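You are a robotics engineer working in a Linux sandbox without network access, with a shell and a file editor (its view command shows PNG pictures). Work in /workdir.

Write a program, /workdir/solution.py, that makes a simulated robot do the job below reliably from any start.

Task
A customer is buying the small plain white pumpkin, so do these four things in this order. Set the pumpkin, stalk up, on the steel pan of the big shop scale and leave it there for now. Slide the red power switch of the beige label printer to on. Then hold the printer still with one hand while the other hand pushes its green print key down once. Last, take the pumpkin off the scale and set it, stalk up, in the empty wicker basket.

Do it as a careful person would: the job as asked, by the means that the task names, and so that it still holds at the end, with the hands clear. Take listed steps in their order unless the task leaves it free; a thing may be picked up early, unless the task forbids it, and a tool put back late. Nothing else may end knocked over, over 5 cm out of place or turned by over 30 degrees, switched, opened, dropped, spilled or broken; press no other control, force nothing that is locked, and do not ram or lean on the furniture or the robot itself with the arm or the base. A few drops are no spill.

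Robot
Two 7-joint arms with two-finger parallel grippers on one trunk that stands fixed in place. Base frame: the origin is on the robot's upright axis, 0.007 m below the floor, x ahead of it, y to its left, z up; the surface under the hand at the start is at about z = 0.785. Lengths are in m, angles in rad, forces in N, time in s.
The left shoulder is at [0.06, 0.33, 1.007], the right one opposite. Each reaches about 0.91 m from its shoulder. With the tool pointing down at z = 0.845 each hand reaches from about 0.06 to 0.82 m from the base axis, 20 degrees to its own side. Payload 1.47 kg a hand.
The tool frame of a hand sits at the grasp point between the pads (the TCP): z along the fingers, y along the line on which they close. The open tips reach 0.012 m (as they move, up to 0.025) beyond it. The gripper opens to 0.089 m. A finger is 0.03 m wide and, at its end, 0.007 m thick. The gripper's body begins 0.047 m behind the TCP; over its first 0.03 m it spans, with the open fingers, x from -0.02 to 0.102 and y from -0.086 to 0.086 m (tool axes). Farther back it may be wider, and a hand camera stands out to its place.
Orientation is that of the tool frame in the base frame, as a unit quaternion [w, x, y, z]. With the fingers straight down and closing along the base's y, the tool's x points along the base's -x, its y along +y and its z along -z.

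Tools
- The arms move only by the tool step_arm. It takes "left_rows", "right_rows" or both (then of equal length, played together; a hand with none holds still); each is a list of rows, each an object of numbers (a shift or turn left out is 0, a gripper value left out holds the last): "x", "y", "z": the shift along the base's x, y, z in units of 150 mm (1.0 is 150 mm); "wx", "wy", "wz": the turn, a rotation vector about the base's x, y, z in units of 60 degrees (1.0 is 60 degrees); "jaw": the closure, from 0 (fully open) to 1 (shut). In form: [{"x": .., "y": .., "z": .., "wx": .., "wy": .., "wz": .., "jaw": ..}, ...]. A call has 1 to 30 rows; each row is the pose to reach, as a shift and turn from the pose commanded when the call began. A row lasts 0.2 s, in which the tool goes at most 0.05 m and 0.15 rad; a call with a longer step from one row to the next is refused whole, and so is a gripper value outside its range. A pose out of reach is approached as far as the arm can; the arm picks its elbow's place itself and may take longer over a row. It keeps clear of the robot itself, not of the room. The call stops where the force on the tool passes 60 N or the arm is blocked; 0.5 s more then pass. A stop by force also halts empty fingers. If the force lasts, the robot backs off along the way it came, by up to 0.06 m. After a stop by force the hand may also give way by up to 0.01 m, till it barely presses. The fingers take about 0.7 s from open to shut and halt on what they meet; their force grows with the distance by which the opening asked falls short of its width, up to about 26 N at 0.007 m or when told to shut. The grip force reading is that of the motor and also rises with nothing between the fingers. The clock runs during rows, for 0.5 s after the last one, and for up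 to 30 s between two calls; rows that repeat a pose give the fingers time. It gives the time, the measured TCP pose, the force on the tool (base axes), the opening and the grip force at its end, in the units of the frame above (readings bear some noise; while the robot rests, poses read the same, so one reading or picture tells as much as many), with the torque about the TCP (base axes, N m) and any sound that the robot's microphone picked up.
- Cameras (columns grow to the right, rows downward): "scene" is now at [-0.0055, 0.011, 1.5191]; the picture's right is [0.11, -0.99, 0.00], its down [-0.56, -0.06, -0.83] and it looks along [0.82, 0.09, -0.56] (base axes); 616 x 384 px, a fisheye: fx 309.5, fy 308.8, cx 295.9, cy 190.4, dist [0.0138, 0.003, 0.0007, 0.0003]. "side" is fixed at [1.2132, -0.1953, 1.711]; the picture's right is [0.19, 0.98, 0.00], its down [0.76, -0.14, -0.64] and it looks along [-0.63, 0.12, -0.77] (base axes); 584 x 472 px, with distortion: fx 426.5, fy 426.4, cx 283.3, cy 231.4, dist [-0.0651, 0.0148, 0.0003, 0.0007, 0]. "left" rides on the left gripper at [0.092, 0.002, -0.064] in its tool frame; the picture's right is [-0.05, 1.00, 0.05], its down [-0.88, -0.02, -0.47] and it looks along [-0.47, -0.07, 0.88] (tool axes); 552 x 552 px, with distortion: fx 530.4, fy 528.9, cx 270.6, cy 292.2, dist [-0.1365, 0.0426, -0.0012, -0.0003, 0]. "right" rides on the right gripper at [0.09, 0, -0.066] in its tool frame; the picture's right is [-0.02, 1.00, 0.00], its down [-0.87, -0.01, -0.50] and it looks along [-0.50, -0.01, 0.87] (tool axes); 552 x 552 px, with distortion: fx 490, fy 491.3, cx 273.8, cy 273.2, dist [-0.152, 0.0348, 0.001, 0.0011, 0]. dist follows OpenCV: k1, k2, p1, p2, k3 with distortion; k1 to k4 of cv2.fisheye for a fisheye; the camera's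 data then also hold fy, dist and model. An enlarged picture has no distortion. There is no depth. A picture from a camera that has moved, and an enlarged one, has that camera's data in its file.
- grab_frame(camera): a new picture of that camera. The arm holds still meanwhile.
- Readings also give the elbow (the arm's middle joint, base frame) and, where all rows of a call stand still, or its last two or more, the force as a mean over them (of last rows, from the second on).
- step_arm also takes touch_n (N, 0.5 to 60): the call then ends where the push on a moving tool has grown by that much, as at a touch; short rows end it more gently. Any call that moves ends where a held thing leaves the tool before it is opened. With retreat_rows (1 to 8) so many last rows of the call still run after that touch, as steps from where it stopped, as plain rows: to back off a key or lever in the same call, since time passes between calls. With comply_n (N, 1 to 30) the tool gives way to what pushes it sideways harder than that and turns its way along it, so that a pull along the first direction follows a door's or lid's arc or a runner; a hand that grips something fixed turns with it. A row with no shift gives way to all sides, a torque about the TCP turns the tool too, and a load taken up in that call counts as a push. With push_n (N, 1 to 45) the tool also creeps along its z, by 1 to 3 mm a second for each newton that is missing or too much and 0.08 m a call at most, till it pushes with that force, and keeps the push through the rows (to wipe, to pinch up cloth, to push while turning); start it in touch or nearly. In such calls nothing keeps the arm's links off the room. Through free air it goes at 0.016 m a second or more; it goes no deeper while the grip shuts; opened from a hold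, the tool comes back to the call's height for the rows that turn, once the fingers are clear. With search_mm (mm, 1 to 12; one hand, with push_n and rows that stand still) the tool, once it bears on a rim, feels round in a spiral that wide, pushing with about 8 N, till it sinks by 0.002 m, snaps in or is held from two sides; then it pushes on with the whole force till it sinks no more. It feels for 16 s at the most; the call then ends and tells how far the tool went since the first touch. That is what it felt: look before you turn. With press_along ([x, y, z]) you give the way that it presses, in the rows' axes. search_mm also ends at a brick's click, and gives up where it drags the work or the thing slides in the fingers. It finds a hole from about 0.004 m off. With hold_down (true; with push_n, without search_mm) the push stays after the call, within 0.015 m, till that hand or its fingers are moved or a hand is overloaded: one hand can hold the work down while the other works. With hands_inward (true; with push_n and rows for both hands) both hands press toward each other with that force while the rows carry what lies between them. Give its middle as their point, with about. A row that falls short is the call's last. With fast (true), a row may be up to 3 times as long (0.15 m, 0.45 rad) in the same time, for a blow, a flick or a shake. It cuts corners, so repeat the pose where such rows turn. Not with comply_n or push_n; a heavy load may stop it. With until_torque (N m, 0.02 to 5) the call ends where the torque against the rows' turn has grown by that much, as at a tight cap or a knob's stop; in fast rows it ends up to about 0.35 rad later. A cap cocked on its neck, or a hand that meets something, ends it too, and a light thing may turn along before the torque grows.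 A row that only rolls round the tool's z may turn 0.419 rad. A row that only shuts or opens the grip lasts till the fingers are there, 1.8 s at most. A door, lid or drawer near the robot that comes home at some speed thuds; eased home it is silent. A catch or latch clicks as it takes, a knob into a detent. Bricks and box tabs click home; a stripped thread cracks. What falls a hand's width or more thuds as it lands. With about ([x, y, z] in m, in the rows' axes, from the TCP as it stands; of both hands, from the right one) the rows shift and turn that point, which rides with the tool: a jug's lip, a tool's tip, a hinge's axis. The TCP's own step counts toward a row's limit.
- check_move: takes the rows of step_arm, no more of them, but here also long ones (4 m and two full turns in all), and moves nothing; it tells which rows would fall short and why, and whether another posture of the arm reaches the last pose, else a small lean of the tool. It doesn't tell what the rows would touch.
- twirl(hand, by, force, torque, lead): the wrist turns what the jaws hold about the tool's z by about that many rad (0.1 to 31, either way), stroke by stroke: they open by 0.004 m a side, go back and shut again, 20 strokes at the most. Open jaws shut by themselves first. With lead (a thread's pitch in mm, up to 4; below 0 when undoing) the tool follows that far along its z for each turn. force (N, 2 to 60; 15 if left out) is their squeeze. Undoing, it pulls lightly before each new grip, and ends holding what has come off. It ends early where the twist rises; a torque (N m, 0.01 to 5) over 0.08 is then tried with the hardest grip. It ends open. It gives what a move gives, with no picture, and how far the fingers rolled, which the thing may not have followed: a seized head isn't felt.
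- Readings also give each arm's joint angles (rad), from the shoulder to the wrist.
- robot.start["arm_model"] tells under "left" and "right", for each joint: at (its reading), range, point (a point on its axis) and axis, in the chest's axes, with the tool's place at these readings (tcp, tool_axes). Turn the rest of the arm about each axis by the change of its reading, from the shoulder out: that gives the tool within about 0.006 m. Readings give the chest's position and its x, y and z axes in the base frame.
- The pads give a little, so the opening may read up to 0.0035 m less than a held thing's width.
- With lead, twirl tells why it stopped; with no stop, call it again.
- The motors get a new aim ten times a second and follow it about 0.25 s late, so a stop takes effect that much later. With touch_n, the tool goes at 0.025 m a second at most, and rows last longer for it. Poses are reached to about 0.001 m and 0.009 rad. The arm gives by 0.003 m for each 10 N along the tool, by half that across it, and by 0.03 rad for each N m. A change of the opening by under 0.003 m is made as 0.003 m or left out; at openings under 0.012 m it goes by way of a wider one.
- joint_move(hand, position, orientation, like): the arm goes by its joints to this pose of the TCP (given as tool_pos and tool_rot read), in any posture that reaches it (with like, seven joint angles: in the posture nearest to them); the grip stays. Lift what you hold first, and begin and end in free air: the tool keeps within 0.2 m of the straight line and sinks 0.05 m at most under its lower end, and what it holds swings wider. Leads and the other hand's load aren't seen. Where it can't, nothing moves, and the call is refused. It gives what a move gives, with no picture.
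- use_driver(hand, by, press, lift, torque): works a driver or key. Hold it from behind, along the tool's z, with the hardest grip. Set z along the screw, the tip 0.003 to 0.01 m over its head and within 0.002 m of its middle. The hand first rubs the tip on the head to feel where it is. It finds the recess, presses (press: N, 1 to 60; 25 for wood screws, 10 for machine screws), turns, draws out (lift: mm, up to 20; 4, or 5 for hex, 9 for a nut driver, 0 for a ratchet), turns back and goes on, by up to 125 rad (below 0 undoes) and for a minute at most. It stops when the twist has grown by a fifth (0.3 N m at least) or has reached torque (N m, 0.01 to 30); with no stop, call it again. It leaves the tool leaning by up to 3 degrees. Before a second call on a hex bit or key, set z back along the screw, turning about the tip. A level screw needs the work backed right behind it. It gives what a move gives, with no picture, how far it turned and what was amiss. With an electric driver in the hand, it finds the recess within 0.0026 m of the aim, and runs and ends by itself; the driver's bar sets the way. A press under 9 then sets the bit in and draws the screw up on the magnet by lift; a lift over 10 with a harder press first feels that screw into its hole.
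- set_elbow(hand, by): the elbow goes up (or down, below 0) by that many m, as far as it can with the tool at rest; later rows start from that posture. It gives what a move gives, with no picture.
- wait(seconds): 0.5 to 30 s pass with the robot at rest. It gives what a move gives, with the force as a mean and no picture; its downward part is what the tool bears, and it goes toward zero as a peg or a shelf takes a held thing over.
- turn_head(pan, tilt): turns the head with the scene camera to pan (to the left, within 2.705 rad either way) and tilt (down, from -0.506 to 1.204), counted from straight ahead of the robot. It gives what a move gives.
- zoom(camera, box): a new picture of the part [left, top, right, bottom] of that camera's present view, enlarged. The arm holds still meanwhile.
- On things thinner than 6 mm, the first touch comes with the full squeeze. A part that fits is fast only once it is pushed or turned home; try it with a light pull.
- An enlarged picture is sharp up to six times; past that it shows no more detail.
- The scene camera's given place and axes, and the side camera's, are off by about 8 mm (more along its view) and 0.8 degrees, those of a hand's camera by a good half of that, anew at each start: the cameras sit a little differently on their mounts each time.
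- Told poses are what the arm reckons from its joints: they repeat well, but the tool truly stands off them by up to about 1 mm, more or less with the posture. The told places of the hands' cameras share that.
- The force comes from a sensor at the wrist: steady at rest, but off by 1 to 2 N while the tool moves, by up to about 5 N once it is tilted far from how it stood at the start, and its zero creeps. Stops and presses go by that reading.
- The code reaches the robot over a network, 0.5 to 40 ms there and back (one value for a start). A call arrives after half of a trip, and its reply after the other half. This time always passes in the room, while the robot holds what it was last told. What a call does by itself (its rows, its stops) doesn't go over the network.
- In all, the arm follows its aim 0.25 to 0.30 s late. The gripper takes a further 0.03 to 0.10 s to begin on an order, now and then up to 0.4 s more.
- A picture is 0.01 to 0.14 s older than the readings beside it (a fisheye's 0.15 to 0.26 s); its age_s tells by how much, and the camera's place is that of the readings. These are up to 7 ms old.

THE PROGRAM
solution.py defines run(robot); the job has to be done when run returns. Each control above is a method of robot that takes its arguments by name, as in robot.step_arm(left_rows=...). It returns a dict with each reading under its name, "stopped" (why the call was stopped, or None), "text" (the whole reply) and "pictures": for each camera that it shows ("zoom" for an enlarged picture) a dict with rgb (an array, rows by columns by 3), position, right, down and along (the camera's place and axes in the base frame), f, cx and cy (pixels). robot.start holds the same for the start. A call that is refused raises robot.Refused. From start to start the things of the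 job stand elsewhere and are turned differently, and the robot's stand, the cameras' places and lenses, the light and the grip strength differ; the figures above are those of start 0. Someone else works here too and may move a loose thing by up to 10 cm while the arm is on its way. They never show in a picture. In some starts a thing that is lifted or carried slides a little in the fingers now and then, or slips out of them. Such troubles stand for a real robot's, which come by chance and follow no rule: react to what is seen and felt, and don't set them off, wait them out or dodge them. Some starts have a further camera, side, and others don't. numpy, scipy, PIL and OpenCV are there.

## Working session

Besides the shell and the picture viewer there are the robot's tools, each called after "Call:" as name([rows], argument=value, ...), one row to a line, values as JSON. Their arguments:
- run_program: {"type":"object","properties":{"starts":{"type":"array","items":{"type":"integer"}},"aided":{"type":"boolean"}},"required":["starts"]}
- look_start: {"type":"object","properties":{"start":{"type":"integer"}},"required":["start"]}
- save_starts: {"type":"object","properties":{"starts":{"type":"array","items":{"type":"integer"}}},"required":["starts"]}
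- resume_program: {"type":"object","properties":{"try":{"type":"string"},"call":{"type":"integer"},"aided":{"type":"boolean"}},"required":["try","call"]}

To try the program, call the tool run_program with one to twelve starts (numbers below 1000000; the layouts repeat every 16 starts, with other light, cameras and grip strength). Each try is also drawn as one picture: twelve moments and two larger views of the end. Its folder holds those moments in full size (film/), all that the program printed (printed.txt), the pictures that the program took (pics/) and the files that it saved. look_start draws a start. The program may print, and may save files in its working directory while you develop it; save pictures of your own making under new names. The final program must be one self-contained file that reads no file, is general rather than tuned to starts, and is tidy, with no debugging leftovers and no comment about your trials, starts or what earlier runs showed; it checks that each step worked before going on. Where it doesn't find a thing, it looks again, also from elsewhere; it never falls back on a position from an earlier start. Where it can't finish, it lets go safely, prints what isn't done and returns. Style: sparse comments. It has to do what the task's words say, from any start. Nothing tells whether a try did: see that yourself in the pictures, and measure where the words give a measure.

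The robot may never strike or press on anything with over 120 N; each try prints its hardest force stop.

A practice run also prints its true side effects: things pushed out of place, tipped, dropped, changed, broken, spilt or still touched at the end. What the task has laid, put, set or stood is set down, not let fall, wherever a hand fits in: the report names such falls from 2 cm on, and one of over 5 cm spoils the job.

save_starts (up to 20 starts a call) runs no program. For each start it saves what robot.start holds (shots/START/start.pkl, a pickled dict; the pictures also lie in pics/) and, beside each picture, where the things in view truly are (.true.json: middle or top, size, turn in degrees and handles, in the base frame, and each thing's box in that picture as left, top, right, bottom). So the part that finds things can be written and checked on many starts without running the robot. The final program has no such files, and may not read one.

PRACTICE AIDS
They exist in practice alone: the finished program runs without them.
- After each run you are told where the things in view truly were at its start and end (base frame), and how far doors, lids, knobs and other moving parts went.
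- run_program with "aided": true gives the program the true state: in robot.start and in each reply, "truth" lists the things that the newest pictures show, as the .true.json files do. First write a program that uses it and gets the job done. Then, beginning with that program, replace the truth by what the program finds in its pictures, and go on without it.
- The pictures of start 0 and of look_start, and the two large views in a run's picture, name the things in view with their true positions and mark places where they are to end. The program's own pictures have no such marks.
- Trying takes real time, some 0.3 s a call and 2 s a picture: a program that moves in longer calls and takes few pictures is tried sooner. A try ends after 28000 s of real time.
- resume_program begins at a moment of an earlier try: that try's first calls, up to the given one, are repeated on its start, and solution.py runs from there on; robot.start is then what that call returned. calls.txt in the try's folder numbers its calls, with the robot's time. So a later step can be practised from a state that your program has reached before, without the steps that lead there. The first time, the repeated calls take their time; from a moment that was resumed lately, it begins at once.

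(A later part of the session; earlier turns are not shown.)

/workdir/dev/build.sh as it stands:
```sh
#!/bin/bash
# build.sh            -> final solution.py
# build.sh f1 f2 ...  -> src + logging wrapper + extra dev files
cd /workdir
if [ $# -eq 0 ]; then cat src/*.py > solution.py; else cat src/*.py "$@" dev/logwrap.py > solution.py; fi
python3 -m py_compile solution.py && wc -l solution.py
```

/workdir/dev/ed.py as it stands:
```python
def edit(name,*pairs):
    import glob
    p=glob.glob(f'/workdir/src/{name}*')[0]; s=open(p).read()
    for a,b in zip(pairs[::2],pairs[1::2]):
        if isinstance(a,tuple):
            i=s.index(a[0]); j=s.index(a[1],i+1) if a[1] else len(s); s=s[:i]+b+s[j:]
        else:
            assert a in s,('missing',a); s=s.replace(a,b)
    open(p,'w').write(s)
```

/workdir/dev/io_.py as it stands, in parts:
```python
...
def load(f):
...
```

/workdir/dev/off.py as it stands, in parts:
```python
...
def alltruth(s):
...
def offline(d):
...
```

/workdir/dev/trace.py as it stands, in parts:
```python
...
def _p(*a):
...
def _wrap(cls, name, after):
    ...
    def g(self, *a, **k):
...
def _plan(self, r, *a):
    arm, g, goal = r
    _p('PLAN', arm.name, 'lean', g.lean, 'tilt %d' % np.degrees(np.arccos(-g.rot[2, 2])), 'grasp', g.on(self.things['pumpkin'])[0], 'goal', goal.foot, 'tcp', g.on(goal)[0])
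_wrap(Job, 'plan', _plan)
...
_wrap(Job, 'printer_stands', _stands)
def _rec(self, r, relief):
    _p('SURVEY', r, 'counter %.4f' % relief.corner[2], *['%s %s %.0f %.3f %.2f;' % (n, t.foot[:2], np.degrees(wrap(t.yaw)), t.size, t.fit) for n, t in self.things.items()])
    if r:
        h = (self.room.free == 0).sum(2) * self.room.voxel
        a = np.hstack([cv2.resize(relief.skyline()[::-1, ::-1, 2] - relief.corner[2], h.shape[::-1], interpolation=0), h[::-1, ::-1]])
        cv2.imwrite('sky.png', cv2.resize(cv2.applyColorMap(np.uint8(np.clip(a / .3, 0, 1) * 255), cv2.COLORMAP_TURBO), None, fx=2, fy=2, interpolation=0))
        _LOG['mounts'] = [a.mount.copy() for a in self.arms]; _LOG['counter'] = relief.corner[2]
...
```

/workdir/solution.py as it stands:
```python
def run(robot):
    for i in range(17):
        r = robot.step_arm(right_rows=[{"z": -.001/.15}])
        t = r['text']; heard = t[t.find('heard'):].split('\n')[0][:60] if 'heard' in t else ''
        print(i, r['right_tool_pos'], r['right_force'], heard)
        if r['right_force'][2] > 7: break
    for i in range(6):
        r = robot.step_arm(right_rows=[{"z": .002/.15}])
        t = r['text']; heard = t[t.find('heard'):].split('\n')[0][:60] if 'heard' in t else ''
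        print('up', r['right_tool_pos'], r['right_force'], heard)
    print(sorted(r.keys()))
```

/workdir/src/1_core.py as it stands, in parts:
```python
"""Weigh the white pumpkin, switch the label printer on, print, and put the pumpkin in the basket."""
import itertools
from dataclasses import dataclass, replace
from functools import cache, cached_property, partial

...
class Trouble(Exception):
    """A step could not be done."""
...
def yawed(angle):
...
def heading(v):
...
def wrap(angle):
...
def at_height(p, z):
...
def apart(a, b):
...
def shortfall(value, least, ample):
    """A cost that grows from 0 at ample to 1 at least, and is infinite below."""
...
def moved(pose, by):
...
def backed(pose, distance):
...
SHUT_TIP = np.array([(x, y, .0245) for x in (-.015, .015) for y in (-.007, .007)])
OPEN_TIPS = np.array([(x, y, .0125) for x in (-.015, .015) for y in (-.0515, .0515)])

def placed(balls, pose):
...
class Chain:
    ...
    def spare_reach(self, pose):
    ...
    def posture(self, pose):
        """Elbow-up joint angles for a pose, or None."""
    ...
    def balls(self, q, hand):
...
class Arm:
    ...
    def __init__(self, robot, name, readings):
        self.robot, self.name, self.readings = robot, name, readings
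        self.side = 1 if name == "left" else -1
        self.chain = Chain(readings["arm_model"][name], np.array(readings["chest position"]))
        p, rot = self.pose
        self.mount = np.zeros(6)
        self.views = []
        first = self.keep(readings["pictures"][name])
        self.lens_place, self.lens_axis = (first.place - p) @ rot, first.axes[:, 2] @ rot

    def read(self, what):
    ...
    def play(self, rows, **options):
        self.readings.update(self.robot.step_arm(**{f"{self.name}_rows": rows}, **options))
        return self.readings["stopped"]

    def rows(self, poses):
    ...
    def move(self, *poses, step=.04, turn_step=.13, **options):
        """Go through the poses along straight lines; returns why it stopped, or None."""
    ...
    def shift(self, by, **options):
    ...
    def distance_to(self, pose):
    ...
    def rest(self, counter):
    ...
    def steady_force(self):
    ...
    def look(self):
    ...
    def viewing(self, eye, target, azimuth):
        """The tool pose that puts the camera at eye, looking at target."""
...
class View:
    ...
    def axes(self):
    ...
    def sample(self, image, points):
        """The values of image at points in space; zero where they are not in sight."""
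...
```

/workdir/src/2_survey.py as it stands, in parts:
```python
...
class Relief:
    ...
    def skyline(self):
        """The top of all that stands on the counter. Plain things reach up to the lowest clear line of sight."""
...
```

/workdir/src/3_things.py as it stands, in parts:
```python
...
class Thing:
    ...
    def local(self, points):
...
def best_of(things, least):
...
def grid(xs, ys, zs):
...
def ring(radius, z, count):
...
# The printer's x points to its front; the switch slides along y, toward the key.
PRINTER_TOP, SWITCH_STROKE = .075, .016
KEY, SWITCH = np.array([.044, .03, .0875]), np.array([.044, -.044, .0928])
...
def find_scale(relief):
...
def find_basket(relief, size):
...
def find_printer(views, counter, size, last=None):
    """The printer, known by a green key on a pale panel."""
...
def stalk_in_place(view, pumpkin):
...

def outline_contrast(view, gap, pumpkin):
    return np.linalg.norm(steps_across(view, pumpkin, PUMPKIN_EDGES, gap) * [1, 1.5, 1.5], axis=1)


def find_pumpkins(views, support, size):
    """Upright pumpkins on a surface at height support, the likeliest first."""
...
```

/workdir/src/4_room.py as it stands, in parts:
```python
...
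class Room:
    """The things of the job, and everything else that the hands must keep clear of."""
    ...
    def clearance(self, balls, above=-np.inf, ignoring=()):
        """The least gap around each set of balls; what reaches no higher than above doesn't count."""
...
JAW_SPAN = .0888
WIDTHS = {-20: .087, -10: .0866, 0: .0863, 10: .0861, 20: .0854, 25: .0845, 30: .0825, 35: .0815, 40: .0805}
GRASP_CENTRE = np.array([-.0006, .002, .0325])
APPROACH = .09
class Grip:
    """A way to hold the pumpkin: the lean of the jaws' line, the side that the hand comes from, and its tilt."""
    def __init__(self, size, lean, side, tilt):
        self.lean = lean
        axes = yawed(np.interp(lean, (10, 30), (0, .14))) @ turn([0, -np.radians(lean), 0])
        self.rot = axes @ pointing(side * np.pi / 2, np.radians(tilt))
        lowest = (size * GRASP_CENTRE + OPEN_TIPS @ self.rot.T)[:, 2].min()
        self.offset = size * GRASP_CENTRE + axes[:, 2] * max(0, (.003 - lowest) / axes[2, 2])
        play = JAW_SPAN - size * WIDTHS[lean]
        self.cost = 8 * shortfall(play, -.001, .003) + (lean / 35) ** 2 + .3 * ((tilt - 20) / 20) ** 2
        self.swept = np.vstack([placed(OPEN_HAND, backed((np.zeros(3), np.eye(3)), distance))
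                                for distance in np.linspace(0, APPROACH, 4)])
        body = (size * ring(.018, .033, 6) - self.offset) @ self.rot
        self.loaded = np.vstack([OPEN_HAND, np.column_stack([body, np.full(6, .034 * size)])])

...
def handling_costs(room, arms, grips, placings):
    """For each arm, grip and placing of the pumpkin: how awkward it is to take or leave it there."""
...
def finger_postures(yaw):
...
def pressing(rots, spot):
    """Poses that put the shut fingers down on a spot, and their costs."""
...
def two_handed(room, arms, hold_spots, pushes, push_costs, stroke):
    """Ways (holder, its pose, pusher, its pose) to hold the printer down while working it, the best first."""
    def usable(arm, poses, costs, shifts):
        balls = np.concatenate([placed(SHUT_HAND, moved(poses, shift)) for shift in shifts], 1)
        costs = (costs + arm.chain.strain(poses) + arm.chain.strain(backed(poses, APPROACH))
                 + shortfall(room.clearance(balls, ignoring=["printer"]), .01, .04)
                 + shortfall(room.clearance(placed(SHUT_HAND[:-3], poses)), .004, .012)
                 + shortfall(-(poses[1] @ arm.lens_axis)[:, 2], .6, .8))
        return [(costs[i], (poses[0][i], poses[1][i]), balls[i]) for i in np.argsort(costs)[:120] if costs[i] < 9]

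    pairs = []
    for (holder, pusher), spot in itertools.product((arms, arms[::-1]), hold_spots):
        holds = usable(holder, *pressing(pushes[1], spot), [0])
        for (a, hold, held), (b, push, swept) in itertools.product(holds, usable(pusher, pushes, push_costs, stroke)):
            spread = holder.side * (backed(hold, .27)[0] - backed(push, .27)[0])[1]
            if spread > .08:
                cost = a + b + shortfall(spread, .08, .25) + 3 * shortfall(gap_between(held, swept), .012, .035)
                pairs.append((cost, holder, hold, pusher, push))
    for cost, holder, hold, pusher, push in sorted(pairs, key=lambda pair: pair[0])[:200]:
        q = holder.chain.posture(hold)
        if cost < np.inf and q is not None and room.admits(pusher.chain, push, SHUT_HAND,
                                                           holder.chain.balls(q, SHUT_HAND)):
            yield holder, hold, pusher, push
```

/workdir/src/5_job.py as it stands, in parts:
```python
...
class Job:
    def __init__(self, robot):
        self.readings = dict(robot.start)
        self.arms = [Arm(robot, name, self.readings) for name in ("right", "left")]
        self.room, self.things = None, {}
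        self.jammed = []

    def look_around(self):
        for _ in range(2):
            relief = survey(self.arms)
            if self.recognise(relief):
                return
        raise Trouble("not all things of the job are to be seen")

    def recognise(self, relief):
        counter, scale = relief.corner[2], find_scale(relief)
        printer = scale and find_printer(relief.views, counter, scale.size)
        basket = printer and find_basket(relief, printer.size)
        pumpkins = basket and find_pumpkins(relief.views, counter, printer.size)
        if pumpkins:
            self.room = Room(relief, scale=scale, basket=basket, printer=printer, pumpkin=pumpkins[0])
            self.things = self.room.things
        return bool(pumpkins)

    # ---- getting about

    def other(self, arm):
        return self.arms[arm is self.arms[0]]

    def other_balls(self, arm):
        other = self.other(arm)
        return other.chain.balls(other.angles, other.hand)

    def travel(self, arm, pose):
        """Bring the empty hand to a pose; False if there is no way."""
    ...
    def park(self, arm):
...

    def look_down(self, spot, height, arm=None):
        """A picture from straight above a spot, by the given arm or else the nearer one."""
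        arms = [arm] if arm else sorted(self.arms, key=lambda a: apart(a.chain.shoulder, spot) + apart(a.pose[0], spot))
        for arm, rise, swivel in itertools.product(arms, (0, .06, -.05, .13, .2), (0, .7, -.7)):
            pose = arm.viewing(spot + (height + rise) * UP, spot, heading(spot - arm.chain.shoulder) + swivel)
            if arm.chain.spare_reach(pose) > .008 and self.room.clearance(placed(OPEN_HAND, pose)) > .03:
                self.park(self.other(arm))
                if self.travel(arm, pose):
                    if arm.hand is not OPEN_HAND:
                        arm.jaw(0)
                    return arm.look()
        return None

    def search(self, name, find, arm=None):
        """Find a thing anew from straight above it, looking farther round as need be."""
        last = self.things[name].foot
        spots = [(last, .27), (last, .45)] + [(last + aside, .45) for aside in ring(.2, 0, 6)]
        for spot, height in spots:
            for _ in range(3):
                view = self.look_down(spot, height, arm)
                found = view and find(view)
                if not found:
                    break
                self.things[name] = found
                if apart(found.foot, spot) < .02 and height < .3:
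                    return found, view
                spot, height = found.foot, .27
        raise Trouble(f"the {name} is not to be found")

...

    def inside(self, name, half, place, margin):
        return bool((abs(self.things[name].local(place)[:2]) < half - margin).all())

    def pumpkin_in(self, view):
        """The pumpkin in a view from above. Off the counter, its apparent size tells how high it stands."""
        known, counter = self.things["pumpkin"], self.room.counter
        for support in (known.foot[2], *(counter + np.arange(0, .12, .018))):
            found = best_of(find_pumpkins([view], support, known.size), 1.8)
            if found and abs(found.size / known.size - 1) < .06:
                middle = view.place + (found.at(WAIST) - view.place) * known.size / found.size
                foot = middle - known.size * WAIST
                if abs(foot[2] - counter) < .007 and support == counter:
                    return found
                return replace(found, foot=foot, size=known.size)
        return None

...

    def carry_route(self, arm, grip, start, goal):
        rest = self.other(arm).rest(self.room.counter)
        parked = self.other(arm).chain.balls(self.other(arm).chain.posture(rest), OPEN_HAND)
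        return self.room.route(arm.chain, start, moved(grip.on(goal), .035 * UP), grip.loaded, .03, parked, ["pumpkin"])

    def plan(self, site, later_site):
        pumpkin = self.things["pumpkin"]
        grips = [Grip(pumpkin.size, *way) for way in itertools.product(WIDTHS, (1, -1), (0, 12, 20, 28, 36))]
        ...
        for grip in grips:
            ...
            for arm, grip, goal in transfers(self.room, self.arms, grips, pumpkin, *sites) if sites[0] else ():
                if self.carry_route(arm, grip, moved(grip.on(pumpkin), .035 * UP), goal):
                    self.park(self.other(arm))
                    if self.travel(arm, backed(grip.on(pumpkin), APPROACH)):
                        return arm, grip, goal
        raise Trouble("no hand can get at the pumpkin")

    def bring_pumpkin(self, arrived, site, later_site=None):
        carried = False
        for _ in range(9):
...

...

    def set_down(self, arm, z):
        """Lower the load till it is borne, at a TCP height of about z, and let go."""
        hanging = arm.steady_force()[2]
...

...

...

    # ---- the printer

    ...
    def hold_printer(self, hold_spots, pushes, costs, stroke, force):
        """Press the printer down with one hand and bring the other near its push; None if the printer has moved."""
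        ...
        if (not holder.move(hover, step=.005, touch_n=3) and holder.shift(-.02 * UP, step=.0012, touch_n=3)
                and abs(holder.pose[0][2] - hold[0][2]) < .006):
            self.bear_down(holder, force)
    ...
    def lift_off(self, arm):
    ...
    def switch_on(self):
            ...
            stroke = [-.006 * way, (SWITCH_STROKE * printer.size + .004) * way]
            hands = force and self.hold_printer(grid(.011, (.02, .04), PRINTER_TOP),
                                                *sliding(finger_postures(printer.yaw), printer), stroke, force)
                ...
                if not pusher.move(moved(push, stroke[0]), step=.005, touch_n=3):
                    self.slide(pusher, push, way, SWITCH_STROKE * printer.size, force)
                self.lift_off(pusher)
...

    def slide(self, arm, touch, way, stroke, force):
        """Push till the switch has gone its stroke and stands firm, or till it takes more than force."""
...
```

View /workdir/dev/m.png

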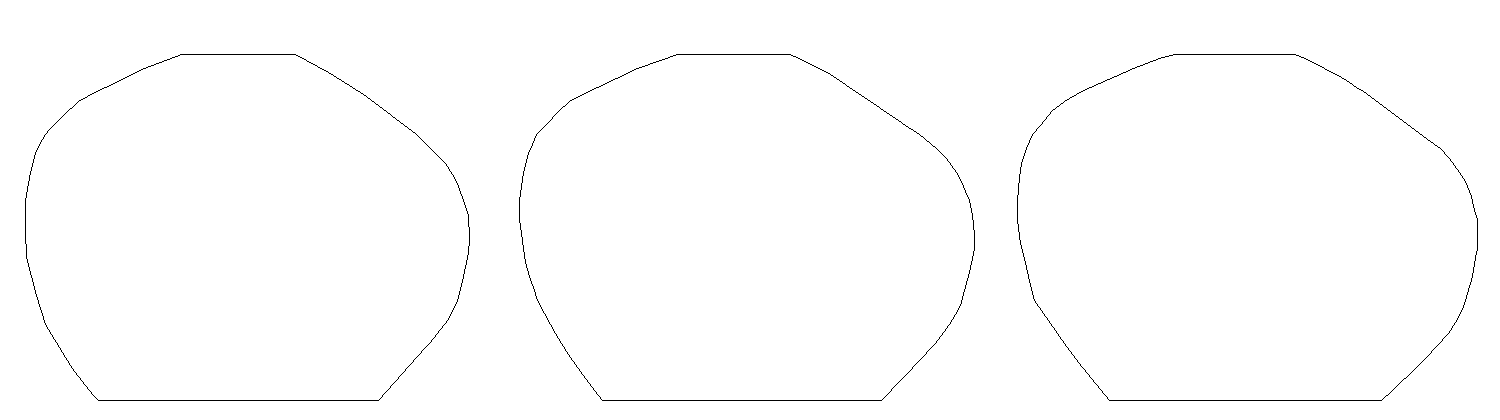

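```bash
cd /workdir/dev && python3 - <<'E'
from ed import edit
edit('1','''OPEN_TIPS =''','''SHUT_FINGERS = np.array([(x, y, .0245 - back, .12 * back) for x in (-.015, -.005, .005, .015)
                         for y in (-.007, .007) for back in np.linspace(0, .03, 5)])
OPEN_TIPS =''',
'''        self.readings.update(self.robot.step_arm(**{f"{self.name}_rows": rows}, **options))
''','''        self.readings.update(self.robot.step_arm(**{f"{self.name}_rows": rows}, **options))
        self.clicks += "click" in self.readings["text"].partition("heard")[2]
''',
'''        self.views = []
''','''        self.views, self.clicks = [], 0
''',
'import itertools\n','import itertools\nfrom contextlib import suppress\n')
edit('4',('WIDTHS = {','GRASP_CENTRE'),'''WIDTHS = {-20: .087, -10: .0866, 0: .0863, 10: .0859, 16: .0853, 22: .0846, 26: .0838, 29: .083, 32: .082, 35: .0805}
''',
('        lowest = (size','        self.swept'),'''        centre = size * GRASP_CENTRE + side * np.interp(tilt, (0, 16, 36), (0, .005, .003)) * axes[:, 1]
        lowest = (centre + OPEN_TIPS @ self.rot.T)[:, 2].min()
        self.grounded = lowest < .002
        self.offset = centre + axes[:, 2] * max(0, (.001 - lowest) / axes[2, 2])
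        play = JAW_SPAN - size * WIDTHS[lean]
        self.cost = (8 * shortfall(play, -.001, .003) + (lean / 25) ** 2 + (max(lean - 26, 0) / 4) ** 2
                     + .3 * ((tilt - 16) / 20) ** 2)
''',
'''        holds = usable(holder, *pressing(pushes[1], spot), [0])
''','''        poses, costs = pressing(pushes[1], spot)
        beside_controls = room.clearance(placed(SHUT_FINGERS, poses), above=spot[2] + .002)
        holds = usable(holder, poses, costs + 2 * shortfall(beside_controls, .005, .01), [0])
''')
edit('5',
('    def look_around','    # ---- getting about'),'''    def look_around(self):
        relief = survey(self.arms)
        counter, scale = relief.corner[2], find_scale(relief)
        printer = scale and find_printer(relief.views, counter, scale.size)
        basket = printer and find_basket(relief, printer.size)
        pumpkin = basket and best_of((found for support in (0, BASKET_FLOOR, PAN_TOP * scale.size)
                                      for found in find_pumpkins(relief.views, counter + support, printer.size)), .3)
        if not pumpkin:
            raise Trouble("not all things of the job are to be seen")
        self.room = Room(relief, scale=scale, basket=basket, printer=printer, pumpkin=pumpkin)
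        self.things = self.room.things

''',
'''        self.jammed = []
''','''        self.jammed, self.printed = [], False
''',
('    def look_down','    def search'),'''    def look_down(self, spot, height):
        """A picture from as nearly straight above a spot as a hand gets."""
        arms = sorted(self.arms, key=lambda arm: apart(arm.chain.shoulder, spot) + apart(arm.pose[0], spot))
        offsets = sorted(itertools.product((0, .02, .05, .1, .2), (0, .06, -.05, .13, .2)),
                         key=lambda offset: 2 * offset[0] + abs(offset[1]))
        for (nearer, rise), arm, swivel in itertools.product(offsets, arms, (0, .7, -.7)):
            out = heading(spot - arm.chain.shoulder)
            pose = arm.viewing(spot + yawed(out) @ (-nearer, 0, height + rise), spot, out + swivel)
            if arm.chain.spare_reach(pose) > .008 and self.room.clearance(placed(OPEN_HAND, pose)) > .03:
                self.park(self.other(arm))
                if self.travel(arm, pose):
                    if arm.hand is not OPEN_HAND:
                        arm.jaw(0)
                    return arm.look()
        return None

''',
'def search(self, name, find, arm=None):','def search(self, name, find):',
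'self.look_down(spot, height, arm)','self.look_down(spot, height)',
('    def inside(','    def pumpkin_in'),'''    def support_under(self, place, margin=0.0):
        """What would bear a thing at this place, and its height."""
        for name, half, top in (("scale", PAN_HALF, PAN_TOP), ("basket", BASKET_HALF, BASKET_FLOOR)):
            if (abs(self.things[name].local(place)[:2]) < half - margin).all():
                return name, self.things[name].at(top * UP)[2]
        return "counter", self.room.counter

''',
'known.size), 1.8)','known.size), .55)',
('    def bring_pumpkin','    def set_down'),'''    def bring_pumpkin(self, onto, site, later_site=None):
        carried = False
        for _ in range(7):
            pumpkin, view = self.search("pumpkin", self.pumpkin_in)
            name, level = self.support_under(pumpkin.foot, .04)
            if carried and name == onto:
                if abs(pumpkin.foot[2] - level) > .02 or (onto == "basket" and not amid_wicker(view, pumpkin)):
                    raise Trouble(f"the {onto} is no longer where it was")
                return
            arm, grip, path = self.plan(site(), later_site and later_site())
            carried = self.pick(arm, grip) and self.carry(arm, path)
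        raise Trouble("the pumpkin doesn't get there")

    def pick(self, arm, grip):
        pumpkin = self.things["pumpkin"]
        pose = grip.on(pumpkin)
        arm.jaw(0)
        if not arm.move(backed(pose, .06), step=.005, touch_n=4) and stalk_in_place(arm.look(), pumpkin):
            if not arm.move(backed(pose, .015), step=.004, touch_n=6):
                arm.move(backed(pose, -.004 * grip.grounded), step=.0012, touch_n=6)
            if arm.distance_to(pose) > .006:
                self.jammed.append(grip.lean)
            elif arm.jaw(1) > .07 * pumpkin.size:
                return True
        arm.jaw(0)
        arm.go(backed(pose, APPROACH), step=.01)
        return False

    def carry(self, arm, path):
        """Carry the pumpkin along a path and set it down; False if it slips out."""
        width = arm.read("width")
        stopped = (arm.move(path[1], step=.007) or arm.move(path[2], step=.02)
                   or arm.move(*path[3:-2], step=.02, turn_step=.12) or arm.move(path[-2], step=.005, touch_n=5))
        held = arm.read("width") > width - .02
        if held and stopped:
            passed = np.argmin([arm.distance_to(pose) for pose in path])
            path = path[max(passed - 1, 1)::-1]
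            arm.move(*path[:-1], step=.02, turn_step=.12)
        if held:
            self.set_down(arm, path[-1][0][2])
        self.things["pumpkin"].foot = at_height(arm.pose[0], self.support_under(arm.pose[0])[1])
        arm.jaw(0)
        arm.move(backed(arm.pose, .04), step=.005)
        arm.move(backed(arm.pose, APPROACH - .04), step=.02)
        if held and stopped:
            raise Trouble("the pumpkin met something on its way")
        return held

''',
('''        """Lower the load till''','    # ---- the printer'),'''        """Lower the load till it is borne, at a TCP height of about z."""
        hanging = arm.steady_force()[2]
        for _ in range(8):
            arm.move((at_height(arm.pose[0], z - .015), arm.pose[1]), step=.0012, touch_n=2)
            arm.shift(-.0015 * UP)
            if arm.steady_force()[2] - hanging > 1.2:
                return
        raise Trouble("nothing bears the pumpkin")

    def weigh(self):
        self.bring_pumpkin("scale", self.pan_site, self.basket_site)

    def pack(self):
        self.bring_pumpkin("basket", self.basket_site)

''',
'abs(holder.pose[0][2] - hold[0][2]) < .006','abs(holder.pose[0][2] - hold[0][2]) < .005',
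'grid(.011, (.02, .04), PRINTER_TOP)','grid(.011, (.015, .04), PRINTER_TOP)',
'self.slide(pusher,','self.push_home(pusher,',
('    def slide(',None),'''    def push_home(self, arm, touch, way, stroke, force):
        """Push a control till it stands firm at the end of its stroke; False if it takes more than force."""
        idle, push, home, clicks = arm.steady_force(), 0, False, arm.clicks
        arm.move(touch, step=.002)
        for _ in range(26):
            before = arm.pose[0]
            stopped = arm.shift(.002 * way)
            push, gone = (idle - arm.read("force")) @ way, (arm.pose[0] - touch[0]) @ way
            home = (arm.pose[0] - before) @ way < .0012 and push > 4 and (gone > stroke - .001 or arm.clicks > clicks)
            if home or stopped or push > force or gone > stroke + .004:
                break
        arm.shift(-(.006 + .0006 * max(push, 0)) * way, step=.003)
        return home or arm.clicks > clicks

    def print_label(self):
        for force in (15, 15, 25, 35, 45):
            if self.printed:
                break
            printer, _ = self.search("printer", self.printer_in)
            stroke = [.008 * UP, -.005 * UP]
            hands = self.hold_printer(grid(.011, (-.015, -.04), PRINTER_TOP),
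                                      *pressing(finger_postures(printer.yaw), printer.at(KEY)), stroke, 14)
            if hands:
                holder, pusher, push = hands
                if not pusher.move(moved(push, stroke[0]), step=.005, touch_n=3):
                    self.printed = self.push_home(pusher, push, -UP, KEY_STROKE * printer.size, force)
                self.lift_off(pusher)
                self.lift_off(holder)
        if not self.printed:
            raise Trouble("the print key doesn't go down")

    def stand_clear(self):
        """Set down what is held, and take both hands away."""
        for arm in self.arms:
            with suppress(Trouble, arm.robot.Refused):
                if self.room and arm.read("width") > .03 and arm.read("grip_force") > 5:
                    self.set_down(arm, self.room.counter)
                    arm.jaw(0)
                if self.room and self.room.clearance(placed(arm.hand, arm.pose)) < .02:
                    arm.move(backed(arm.pose, APPROACH), step=.01)
        for arm in sorted(self.arms, key=lambda arm: -arm.side * arm.pose[0][1]) if self.room else ():
            with suppress(Trouble, arm.robot.Refused):
                self.park(arm)


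def run(robot):
    job = Job(robot)
    steps = {"setting the pumpkin on the scale": job.weigh, "switching the printer on": job.switch_on,
             "pushing the print key": job.print_label, "setting the pumpkin in the basket": job.pack}
    for _ in range(4):
        try:
            job.look_around()
            for name in list(steps):
                steps[name]()
                del steps[name]
        except (Trouble, robot.Refused) as trouble:
            print(f"Held up: {trouble}.")
        job.stand_clear()
        if not steps:
            print("Done.")
            return
    print(f"Not done: {', '.join(steps)}.")
''',
('    def carry_route','    def plan'),'''    def carry_path(self, arm, grip, goal):
        """Poses from where the pumpkin stands to goal, or None."""
        other = self.other(arm)
        parked = other.chain.balls(other.chain.posture(other.rest(self.room.counter)), OPEN_HAND)
        start, end = grip.on(self.things["pumpkin"]), grip.on(goal)
        lifted, poised = moved(start, .035 * UP), moved(end, .035 * UP)
        route = self.room.route(arm.chain, lifted, poised, grip.loaded, .03, parked, ["pumpkin"])
        return route and [start, lifted, *route, poised, end]

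''',
'''                if self.carry_route(arm, grip, moved(grip.on(pumpkin), .035 * UP), goal):
''','''                path = self.carry_path(arm, grip, goal)
                if path:
''',
'return arm, grip, goal','return arm, grip, path')
edit('3','PRINTER_TOP, SWITCH_STROKE = .075, .016','PRINTER_TOP, KEY_STROKE, SWITCH_STROKE = .075, .004, .016',
'def outline_contrast','''def amid_wicker(view, pumpkin):
    """Whether a strong weave shows all round the pumpkin."""
    patches = ring(.08, 0, 12)[:, None] + grid(*[np.linspace(-.008, .008, 9)] * 2, 0)
    light = view.sample(view.tones, pumpkin.at(patches))[..., 0]
    return np.percentile(abs(np.diff(light)).mean(1), 25) > .07


def outline_contrast''')
s=open('trace.py').read()
s=s.replace("arm, g, goal = r","arm, g, path = r").replace("'goal', goal.foot, 'tcp', g.on(goal)[0]","'side %d' % np.sign(g.rot[1, 0]), 'to', path[-1][0], 'top %.3f' % max(p[0][2] for p in path)")
i=s.index('def _rec')
s=s[:i]+'''_survey = survey
def survey(arms):
    _LOG['relief'] = relief = _survey(arms)
    _LOG['mounts'] = [a.mount.copy() for a in arms]; _LOG['counter'] = relief.corner[2]
    globals()['_relief'] = _LOG.pop('relief')
    return relief
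def _rec(self, r):
    relief = _relief
    _p('SURVEY', 'counter %.4f' % relief.corner[2], *['%s %s %.0f %.3f %.2f;' % (n, t.foot[:2], np.degrees(wrap(t.yaw)), t.size, t.fit) for n, t in self.things.items()])
    h = (self.room.free == 0).sum(2) * self.room.voxel
    a = np.hstack([cv2.resize(relief.skyline()[::-1, ::-1, 2] - relief.corner[2], h.shape[::-1], interpolation=0), h[::-1, ::-1]])
    cv2.imwrite('sky.png', cv2.resize(cv2.applyColorMap(np.uint8(np.clip(a / .3, 0, 1) * 255), cv2.COLORMAP_TURBO), None, fx=2, fy=2, interpolation=0))
_wrap(Job, 'look_around', _rec)
def _pick(self, r, arm, g):
    pose = g.on(self.things['pumpkin']); s = self.things['pumpkin'].size
    _p('PICK', r, 'lean', g.lean, 'tilt %d' % np.degrees(np.arccos(-g.rot[2, 2])), 'side %d' % np.sign(g.rot[1, 0]), 'grounded', g.grounded, 'size %.3f' % s, 'w/s %.4f' % (arm.read('width') / s), 'off(tool)', np.round(1000 * (arm.pose[0] - pose[0]) @ pose[1], 1), 'grip', arm.read('grip_force'))
_wrap(Job, 'pick', _pick)
'''
open('trace.py','w').write(s)
E
cat > t18.py <<'E'
from off import *
for d in sys.argv[1:]:
    arms,T=offline(d); L=pickle.load(open(d+'/log.pkl','rb'))
    for a,m in zip(arms,L['mounts']): a.mount[:]=m
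    z=L['counter']; s=T['label printer']['size'][0]/.12; out=[]
    for a in arms:
        for v in a.views[10:]:
            for sup in (z,z+.1055*s)[:2*("look_down" in v.tag)]:
                f=best_of(find_pumpkins([v],sup,s),.55)
                if f:
                    patches = ring(.08, 0, 12)[:, None] + grid(*[np.linspace(-.008, .008, 9)] * 2, 0)
                    light = v.sample(v.tones, f.at(patches))[..., 0]
                    out.append('%s %.2f %.3f'%('pan' if sup>z else 'low',f.fit,np.percentile(abs(np.diff(light)).mean(1), 25)))
    print(d[-7:],out)
E
python3 t18.py ../runs/012_start9 ../runs/012_start13 ../runs/012_start6 ../runs/011_start27; grep -c . trace.py
python3 - <<'E'
import sys; sys.path.insert(0,'/workdir/dev')
from off import *
for s in range(16): 
    T=alltruth(s); print(s, round(T['label printer']['size'][1]/.199,3), T['white pumpkin']['size'], end='; ')
E
```

```text
_start9 ['low 0.98 0.023', 'pan 1.00 0.009', 'pan 1.00 0.009', 'low 0.95 0.182', 'low 0.93 0.114', 'low 0.72 0.123', 'low 0.70 0.120']
start13 ['low 1.00 0.025', 'pan 1.00 0.009', 'pan 1.00 0.007', 'low 0.93 0.160']
_start6 ['low 0.98 0.037', 'pan 0.98 0.010', 'pan 0.97 0.010', 'pan 0.92 0.004']
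start27 ['low 0.97 0.021', 'pan 0.98 0.008']
46
0 1.025 [0.093, 0.104, 0.066]; 1 0.94 [0.085, 0.096, 0.061]; 2 0.965 [0.087, 0.098, 0.062]; 3 0.95 [0.086, 0.097, 0.061]; 4 0.925 [0.084, 0.094, 0.06]; 5 0.935 [0.085, 0.095, 0.061]; 6 1.025 [0.093, 0.105, 0.067]; 7 1.025 [0.093, 0.104, 0.066]; 8 0.95 [0.086, 0.097, 0.062]; 9 1.055 [0.096, 0.107, 0.068]; 10 0.93 [0.084, 0.095, 0.06]; 11 0.975 [0.088, 0.099, 0.063]; 12 0.94 [0.085, 0.096, 0.061]; 13 0.935 [0.085, 0.095, 0.061]; 14 1.035 [0.094, 0.105, 0.067]; 15 1.035 [0.094, 0.105, 0.067]; 
```

```bash
cd /workdir
cat > dev/exp_grip.py <<'E'


def run(robot):
    job = Job(robot); job.look_around()
    s = job.things['pumpkin'].size
    leans = (32, 29, 26, 22) if s > 1.045 else (26, 22, 16, 10)
    for lean, (side, tilt) in itertools.product(leans, ((1, 16), (-1, 0), (-1, 16), (1, 0), (1, 36), (-1, 36))):
        pumpkin, _ = job.search('pumpkin', job.pumpkin_in)
        g = Grip(pumpkin.size, lean, side, tilt)
        c = handling_costs(job.room, job.arms, [g], [pumpkin])[:, 0, 0]
        if c.min() > 1.5: continue
        arm = job.arms[np.argmin(c)]
        job.park(job.other(arm))
        if not job.travel(arm, backed(g.on(pumpkin), APPROACH)): continue
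        ok = job.pick(arm, g)
        if ok:
            w0, p0, f0 = arm.read('width'), arm.pose, arm.read('force')
            arm.shift(.012 * UP, step=.004); w1 = arm.read('width')
            arm.play([{'z': z / .15} for z in (.04, 0, .04, 0, .04, 0, 0)]); w2 = arm.read('width')
            if w2 > .05: job.set_down(arm, p0[0][2])
            arm.jaw(0); arm.move(backed(arm.pose, .006), step=.003); f = arm.read('force'); arm.move(backed(arm.pose, .08), step=.01)
            _p('RESULT', lean, side, tilt, arm.name, w0, w1, w2, f0, f)
    job.stand_clear()
E
dev/build.sh dev/trace.py dev/exp_grip.py
```

```text
1326 solution.py
```

Call:
run_program(starts=[9,14])

```text
start 9: the program ran to its end; ended at 638 s after 376 calls; force stops 0; side effects: white is still touched; picture: runs/014_start9/film.png
truly, at the start (base frame, m): white pumpkin middle [0.409, -0.144, 0.84], turned -167.0 degrees; shop scale pan top [0.834, -0.017, 0.918], turned -93.0 degrees; power switch of the label printer middle [0.269, 0.068, 0.896], slid to 0.0 (shut 0.0, open 0.017); label printer middle [0.284, 0.133, 0.846], turned 32.0 degrees; print key middle [0.336, 0.11, 0.895], slid to -0.0 (shut 0.0, open 0.004); basket top [0.37, 0.529, 0.815], turned -93.0 degrees; lid of the label printer middle [0.255, 0.18, 0.891], turned to -0.0 degrees (shut 0.0, open 105.0); shop scale tare button middle [0.658, -0.071, 0.875], slid to -0.0 (shut 0.0, open 0.002); wicker basket middle [0.37, 0.529, 0.87], turned -93.0 degrees
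truly, at the end (base frame, m): white pumpkin middle [0.411, -0.134, 0.841], turned -170.0 degrees; shop scale pan top [0.834, -0.017, 0.918], turned -93.0 degrees; power switch of the label printer middle [0.269, 0.068, 0.896], slid to 0.0 (shut 0.0, open 0.017); label printer middle [0.284, 0.133, 0.846], turned 32.0 degrees; print key middle [0.336, 0.11, 0.895], slid to -0.0 (shut 0.0, open 0.004); basket top [0.37, 0.529, 0.815], turned -93.0 degrees; shop scale tare button middle [0.658, -0.071, 0.875], slid to -0.0 (shut 0.0, open 0.002); price ticket middle [0.693, -0.195, 0.807], turned -13.0 degrees; order card middle [0.551, 0.135, 0.807], turned -104.0 degrees; striped squash middle [0.655, -0.345, 0.847], turned -129.0 degrees; lid of the label printer middle [0.255, 0.18, 0.891], turned to -0.0 degrees (shut 0.0, open 105.0); shop scale middle [0.813, -0.016, 1.028], turned -93.0 degrees; price ticket middle [0.564, -0.547, 0.807], turned -69.0 degrees
truly, parts that move: power switch of the label printer slides from 0 (shut) to 17 (open) mm: 0 at the start, 0 to 0 on the way, 0 at the end; print key slides from 0 (shut) to 4 (open) mm: -0 at the start, -0 to -0 on the way, -0 at the end; lid of the label printer turns from 0 (shut) to 105 (open) degrees: -0 at the start, -0 to -0 on the way, -0 at the end; shop scale tare button slides from 0 (shut) to 2 (open) mm: -0 at the start, -0 to -0 on the way, -0 at the end; lid of the ink pad turns from 0 (shut) to 180 (open) degrees: 180 at the start, 180 to 180 on the way, 180 at the end
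Traceback (most recent call last):
  File "solution.py", line 1322, in run
    _run(robot)
    ~~~~^^^^^^^
  File "solution.py", line 1300, in run
    if w2 > .05: job.set_down(arm, p0[0][2])
                 ~~~~~~~~~~~~^^^^^^^^^^^^^^^
  File "solution.py", line 1100, in set_down
    raise Trouble("nothing bears the pumpkin")
<run_path>.Trouble: nothing bears the pumpkin

start 14: the program ran to its end; ended at 453 s after 299 calls; force stops 0; side effects: white is still touched; picture: runs/014_start14/film.png
truly, at the start (base frame, m): white pumpkin middle [0.507, -0.325, 0.822], turned 84.0 degrees; shop scale pan top [0.797, -0.26, 0.898], turned -95.0 degrees; power switch of the label printer middle [0.339, -0.156, 0.876], slid to 0.0 (shut 0.0, open 0.017); label printer middle [0.275, -0.143, 0.828], turned 123.0 degrees; print key middle [0.296, -0.092, 0.875], slid to -0.0 (shut 0.0, open 0.004); basket top [0.359, 0.291, 0.797], turned -95.0 degrees; flask cup middle [0.514, -0.513, 1.029], turned 91.0 degrees; lid of the label printer middle [0.229, -0.173, 0.872], turned to -0.0 degrees (shut 0.0, open 105.0); vacuum flask middle [0.514, -0.513, 0.92], turned 91.0 degrees; onion squash middle [0.316, -0.504, 0.857], turned -107.0 degrees; rubber stamp middle [0.53, 0.172, 0.83], turned -52.0 degrees; wicker basket middle [0.359, 0.291, 0.851], turned -95.0 degrees; ink pad middle [0.54, 0.038, 0.796], turned -59.0 degrees; shop scale tare button middle [0.623, -0.308, 0.856], slid to -0.0 (shut 0.0, open 0.002); lid of the ink pad middle [0.605, 0.076, 0.791], turned to 180.0 degrees (shut 0.0, open 180.0); order card middle [0.524, -0.102, 0.789], turned -106.0 degrees
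truly, at the end (base frame, m): white pumpkin middle [0.576, -0.477, 1.127], turned 95.0 degrees; shop scale pan top [0.797, -0.26, 0.898], turned -95.0 degrees; power switch of the label printer middle [0.339, -0.156, 0.876], slid to 0.0 (shut 0.0, open 0.017); label printer middle [0.275, -0.143, 0.828], turned 123.0 degrees; print key middle [0.296, -0.092, 0.875], slid to -0.0 (shut 0.0, open 0.004); basket top [0.359, 0.291, 0.797], turned -95.0 degrees; flask cup middle [0.514, -0.513, 1.029], turned 91.0 degrees; vacuum flask middle [0.514, -0.513, 0.92], turned 91.0 degrees; striped squash middle [0.64, -0.548, 0.829], turned -94.0 degrees; shop scale tare button middle [0.623, -0.308, 0.856], slid to -0.0 (shut 0.0, open 0.002); price ticket middle [0.653, -0.43, 0.789], turned -15.0 degrees; large orange pumpkin middle [0.824, -0.582, 0.882], turned 145.0 degrees; onion squash middle [0.316, -0.504, 0.857], turned -107.0 degrees; shop scale middle [0.776, -0.258, 1.007], turned -95.0 degrees; acorn squash middle [0.641, -0.765, 0.841], turned 155.0 degrees
truly, parts that move: power switch of the label printer slides from 0 (shut) to 17 (open) mm: 0 at the start, 0 to 0 on the way, 0 at the end; print key slides from 0 (shut) to 4 (open) mm: -0 at the start, -0 to -0 on the way, -0 at the end; lid of the label printer turns from 0 (shut) to 105 (open) degrees: -0 at the start, -0 to -0 on the way, -0 at the end; shop scale tare button slides from 0 (shut) to 2 (open) mm: -0 at the start, -0 to -0 on the way, -0 at the end; lid of the ink pad turns from 0 (shut) to 180 (open) degrees: 180 at the start, 180 to 180 on the way, 180 at the end
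Traceback (most recent call last):
  File "solution.py", line 1322, in run
    _run(robot)
    ~~~~^^^^^^^
  File "solution.py", line 1288, in run
    pumpkin, _ = job.search('pumpkin', job.pumpkin_in)
                 ~~~~~~~~~~^^^^^^^^^^^^^^^^^^^^^^^^^^^
  File "solution.py", line 978, in search
    raise Trouble(f"the {name} is not to be found")
<run_path>.Trouble: the pumpkin is not to be found
```

```bash
cd /workdir && for s in 9 14; do grep -E "PICK|RESULT" runs/014_start$s/trace.txt | cut -c1-150; done; echo; grep -B5 -A24 PICK runs/014_start9/trace.txt | tail -28 | cut -c1-150; echo;  grep -B5 -A16 PICK runs/014_start14/trace.txt | tail -22 | cut -c1-150
```

```text
PICK True lean 32 tilt 32 side -1 grounded True size 1.053 w/s 0.0813 off(tool) [ 1.  -0.5  2.4] grip 27.6
RESULT 32 -1 0 left 0.0856 0.0856 0.0856 [-1.2  1.3  4.2] [-0.3  0.4 -0.4]
PICK True lean 32 tilt 35 side -1 grounded True size 1.053 w/s 0.0822 off(tool) [ 0.1 -0.1  2.8] grip 27.5
RESULT 32 -1 16 left 0.0865 0.0865 0.0865 [-0.4  0.7  2.3] [-0.2  0.3 -0.7]
PICK True lean 32 tilt 32 side 1 grounded True size 1.053 w/s 0.0824 off(tool) [0.4 0.6 3.5] grip 27.7
RESULT 32 1 0 right 0.0867 0.0867 0.0867 [-0.7 -0.4  4.8] [-0.3  0.8  0.2]
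PICK True lean 32 tilt 46 side -1 grounded True size 1.053 w/s 0.0809 off(tool) [ 1.  -0.3  3.3] grip 28.2
RESULT 32 -1 36 left 0.0851 0.0796 0.0796 [-1.   0.3  1.9] [-0.3 -0.1 -1. ]
PICK True lean 29 tilt 32 side 1 grounded True size 1.053 w/s 0.0837 off(tool) [-0.   0.7  3. ] grip 27.8
RESULT 29 1 16 right 0.0881 0.0881 0.0881 [-0.1  0.6  3.4] [-0.2  0.5  0.4]
PICK True lean 29 tilt 29 side -1 grounded True size 1.053 w/s 0.0837 off(tool) [-0.1 -0.5  2.3] grip 27.0
RESULT 29 -1 0 left 0.0881 0.0881 0.0876 [-2.6  2.7  4.8] [ 0.   0.5 -1.2]
PICK True lean 29 tilt 32 side -1 grounded True size 1.053 w/s 0.0837 off(tool) [ 0.3 -1.1  2.7] grip 27.8
RESULT 29 -1 16 left 0.0881 0.0881 0.0881 [-0.8  1.   2.2] [-0.2  0.3 -1.1]
PICK True lean 29 tilt 29 side 1 grounded True size 1.053 w/s 0.0837 off(tool) [0.8 1.9 3.8] grip 27.9
RESULT 29 1 0 right 0.0881 0.0881 0.0881 [0.  2.  3.3] [0.1 1.1 0.4]
PICK True lean 29 tilt 44 side -1 grounded True size 1.053 w/s 0.0832 off(tool) [ 0.2 -0.2  3.2] grip 27.8
RESULT 29 -1 36 left 0.0876 0.0876 0.0876 [-0.6  1.3  1.6] [-0.1 -0.3 -1.7]
PICK True lean 26 tilt 30 side 1 grounded True size 1.053 w/s 0.0839 off(tool) [0.4 0.1 2.9] grip 27.9
RESULT 26 1 16 right 0.0883 0.0883 0.0883 [0.2 0.  3.6] [0.3 1.4 0.7]
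PICK True lean 26 tilt 25 side -1 grounded True size 1.053 w/s 0.0782 off(tool) [ 1.  -1.4  0.8] grip 27.5
RESULT 26 -1 0 left 0.0823 0.0823 0.0823 [0.5 0.4 5.3] [ 0.2 -0.1 -2. ]
PICK True lean 26 tilt 30 side -1 grounded True size 1.053 w/s 0.0839 off(tool) [-0.3 -0.2  3.1] grip 27.9
PICK True lean 26 tilt 30 side 1 grounded True size 1.034 w/s 0.0840 off(tool) [0.7 0.5 3. ] grip 27.3
RESULT 26 1 16 right 0.0868 0.0868 0.0868 [-0.7 -0.8  3.1] [-0.1 -0.5  0. ]
PICK True lean 26 tilt 25 side -1 grounded True size 1.034 w/s 0.0839 off(tool) [-0.5 -0.5  1.8] grip 28.5
RESULT 26 -1 0 right 0.0868 0.0868 0.0868 [0.7 0.6 4.3] [ 0.  -0.5  0.1]
PICK True lean 26 tilt 43 side 1 grounded True size 1.034 w/s 0.0839 off(tool) [0.7 0.2 3.1] grip 27.7
RESULT 26 1 36 right 0.0868 0.0868 0.0868 [ 0.3 -1.   2.3] [-0.4 -0.6 -0.2]
PICK True lean 22 tilt 26 side 1 grounded True size 1.034 w/s 0.0847 off(tool) [0.4 0.2 2.8] grip 28.0
RESULT 22 1 16 right 0.0876 0.0876 0.0876 [-1.2 -0.4  3.5] [-0.6 -0.5 -0.3]
PICK True lean 22 tilt 41 side 1 grounded True size 1.034 w/s 0.0847 off(tool) [0.8 0.  3.6] grip 27.3
RESULT 22 1 36 right 0.0876 0.0876 0.0876 [-1.2 -0.6  2.7] [-0.2 -0.6 -0.4]
PICK True lean 16 tilt 22 side 1 grounded False size 1.034 w/s 0.0859 off(tool) [-0.3  0.6 -0.6] grip 27.0
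RESULT 16 1 16 right 0.0888 0.0888 0.0888 [-0.6 -0.4  0. ] [-0.2 -0.3 -0.8]
PICK True lean 16 tilt 38 side 1 grounded True size 1.034 w/s 0.0847 off(tool) [1.6 0.6 1.5] grip 27.6
RESULT 16 1 36 left 0.0876 0.0876 0.0876 [-1.4 -0.3  4.1] [-1.  -0.3 -1. ]
PICK False lean 10 tilt 18 side 1 grounded False size 1.034 w/s 0.0862 off(tool) [ -0.6  -0.5 -90. ] grip 0.4

 602.7 l pick 12 {'touch_n': 6} p [ 0.3962 -0.1294  0.8585] F [ 0.  -0.4 -1.6] w 0.0888  
 606.5 l pick 16 {'touch_n': 6} p [ 0.4049 -0.1323  0.8423] F [ 0.   0.6 -0.1] w 0.0888  
 607.6 l jaw<pick 2  p [ 0.4044 -0.1328  0.8428] F [-0.1 -0.8 -0.2] w 0.0883  
PICK True lean 26 tilt 30 side -1 grounded True size 1.053 w/s 0.0839 off(tool) [-0.3 -0.2  3.1] grip 27.9
 608.9 l  3  p [ 0.4046 -0.1328  0.8551] F [-0.7 -0.1 -2.1] w 0.0833  
 610.9 l  7  p [ 0.4049 -0.1326  0.855 ] F [ 0.1 -0.5 -1.2] w 0.0821  
 612.2 l steady_force<set_down 4  p [ 0.4047 -0.1323  0.855 ] F [ 0.4 -0.8  0.2] w 0.0821  
 613.4 l set_down 22 {'touch_n': 2} p [ 0.4044 -0.132   0.855 ] F [ 0.   0.  -2.5] w 0.0821  TOUCH
 614.1 l set_down 1  p [ 0.4049 -0.1333  0.855 ] F [ 0.1 -0.3 -0.3] w 0.0821  
 615.5 l steady_force<set_down 4  p [ 0.4048 -0.1332  0.855 ] F [ 0.4 -0.9  0.7] w 0.0821  
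 616.5 l set_down 22 {'touch_n': 2} p [ 0.4043 -0.1329  0.8547] F [-0.2 -0.1 -2.8] w 0.0821  TOUCH
 617.2 l set_down 1  p [ 0.4047 -0.1333  0.8546] F [-0.3  0.   0. ] w 0.0821  
 618.6 l steady_force<set_down 4  p [ 0.4046 -0.1333  0.8546] F [ 0.2 -0.9  0.7] w 0.0821  
 619.7 l set_down 22 {'touch_n': 2} p [ 0.4043 -0.1328  0.8546] F [-0.1  0.  -2.7] w 0.0821  TOUCH
 620.5 l set_down 1  p [ 0.4051 -0.1331  0.855 ] F [-0.1  0.2  0.1] w 0.0821  
 621.8 l steady_force<set_down 4  p [ 0.405 -0.133  0.855] F [ 0.5 -0.7  0.7] w 0.0821  
 622.9 l set_down 22 {'touch_n': 2} p [ 0.4045 -0.1325  0.855 ] F [-0.5 -0.2 -2.7] w 0.0821  TOUCH
 623.7 l set_down 1  p [ 0.405  -0.1329  0.8549] F [-0.5 -0.1 -0.2] w 0.0821  
 625.0 l steady_force<set_down 4  p [ 0.405  -0.1329  0.8549] F [ 0.1 -1.   0.8] w 0.0821  
 626.1 l set_down 22 {'touch_n': 2} p [ 0.4047 -0.1322  0.855 ] F [-0.2 -0.1 -2.6] w 0.0821  TOUCH
 626.9 l set_down 1  p [ 0.4049 -0.1328  0.8549] F [-0.3 -0.2 -0.3] w 0.0821  
 628.2 l steady_force<set_down 4  p [ 0.4049 -0.1328  0.8549] F [ 0.2 -0.9  0.8] w 0.0821  
 629.2 l set_down 22 {'touch_n': 2} p [ 0.4046 -0.1322  0.855 ] F [-0.6  0.  -2.6] w 0.0821  TOUCH
 630.0 l set_down 1  p [ 0.4049 -0.1327  0.8549] F [-0.2 -0.4 -0.3] w 0.0821  
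 631.3 l steady_force<set_down 4  p [ 0.4049 -0.1328  0.8549] F [-0.2 -0.1  0.8] w 0.0821  
 632.3 l set_down 22 {'touch_n': 2} p [ 0.4046 -0.1323  0.855 ] F [-0.4  0.  -2.5] w 0.0821  TOUCH
 633.1 l set_down 1  p [ 0.4049 -0.1327  0.8549] F [-0.2 -0.1 -0.1] w 0.0821  
 634.4 l steady_force<set_down 4  p [ 0.4049 -0.1327  0.8549] F [-0.4 -0.1  0.7] w 0.0821  

 403.6 r pick 7 {'touch_n': 4} p [ 0.5041 -0.3061  0.8804] F [-0.4 -0.3 -0.6] w 0.0888  
 407.7 r pick 12 {'touch_n': 6} p [ 0.5167 -0.3126  0.8369] F [-0.7 -1.  -0.4] w 0.0888  
 409.4 r pick 12 {'touch_n': 6} p [ 0.5179 -0.3132  0.8346] F [-0.1 -0.6 -0.4] w 0.0892  TOUCH
 410.4 r jaw<pick 2  p [ 0.5179 -0.3132  0.8346] F [-0.1 -0.4 -0.4] w 0.0892  
 412.5 r pick 8  p [ 0.4952 -0.2999  0.9083] F [-0.4 -0.5 -2.9] w 0.0892  
PICK False lean 10 tilt 18 side 1 grounded False size 1.034 w/s 0.0862 off(tool) [ -0.6  -0.5 -90. ] grip 0.4
 413.6 r travel<look_down 2  p [ 0.4957 -0.3001  0.9378] F [-0.2 -0.3 -3. ] w 0.0892  
 415.1 r travel<look_down 5  p [ 0.4749 -0.318   0.9623] F [-0.5 -0.4 -2.9] w 0.0892  
SEE pumpkin None
 419.6 r travel<look_down 8  p [ 0.4753 -0.3179  1.1424] F [ 0.  -0.5 -2.8] w 0.0892  
SEE pumpkin None
 424.7 r travel<look_down 9  p [ 0.6753 -0.3173  1.1424] F [-0.3 -0.9 -3.1] w 0.0892  
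SEE pumpkin None
 429.5 r travel<look_down 9  p [ 0.5763 -0.1557  1.142 ] F [-0.3 -1.  -2.8] w 0.0892  
SEE pumpkin None
 434.5 r travel<look_down 9  p [ 0.3794 -0.1612  1.1419] F [-0.2 -0.5 -3.4] w 0.0892  
SEE pumpkin None
 439.5 r travel<look_down 9  p [ 0.2746 -0.319   1.1427] F [-0.3 -0.4 -2.6] w 0.0892  
SEE pumpkin None
 444.5 r travel<look_down 9  p [ 0.3782 -0.4745  1.1519] F [-0.6 -0.5 -2.6] w 0.0892  
 445.2 r travel<look_down 1  p [ 0.3789 -0.4728  1.1428] F [-0.2 -0.4 -2.9] w 0.0892  
SEE pumpkin None
```

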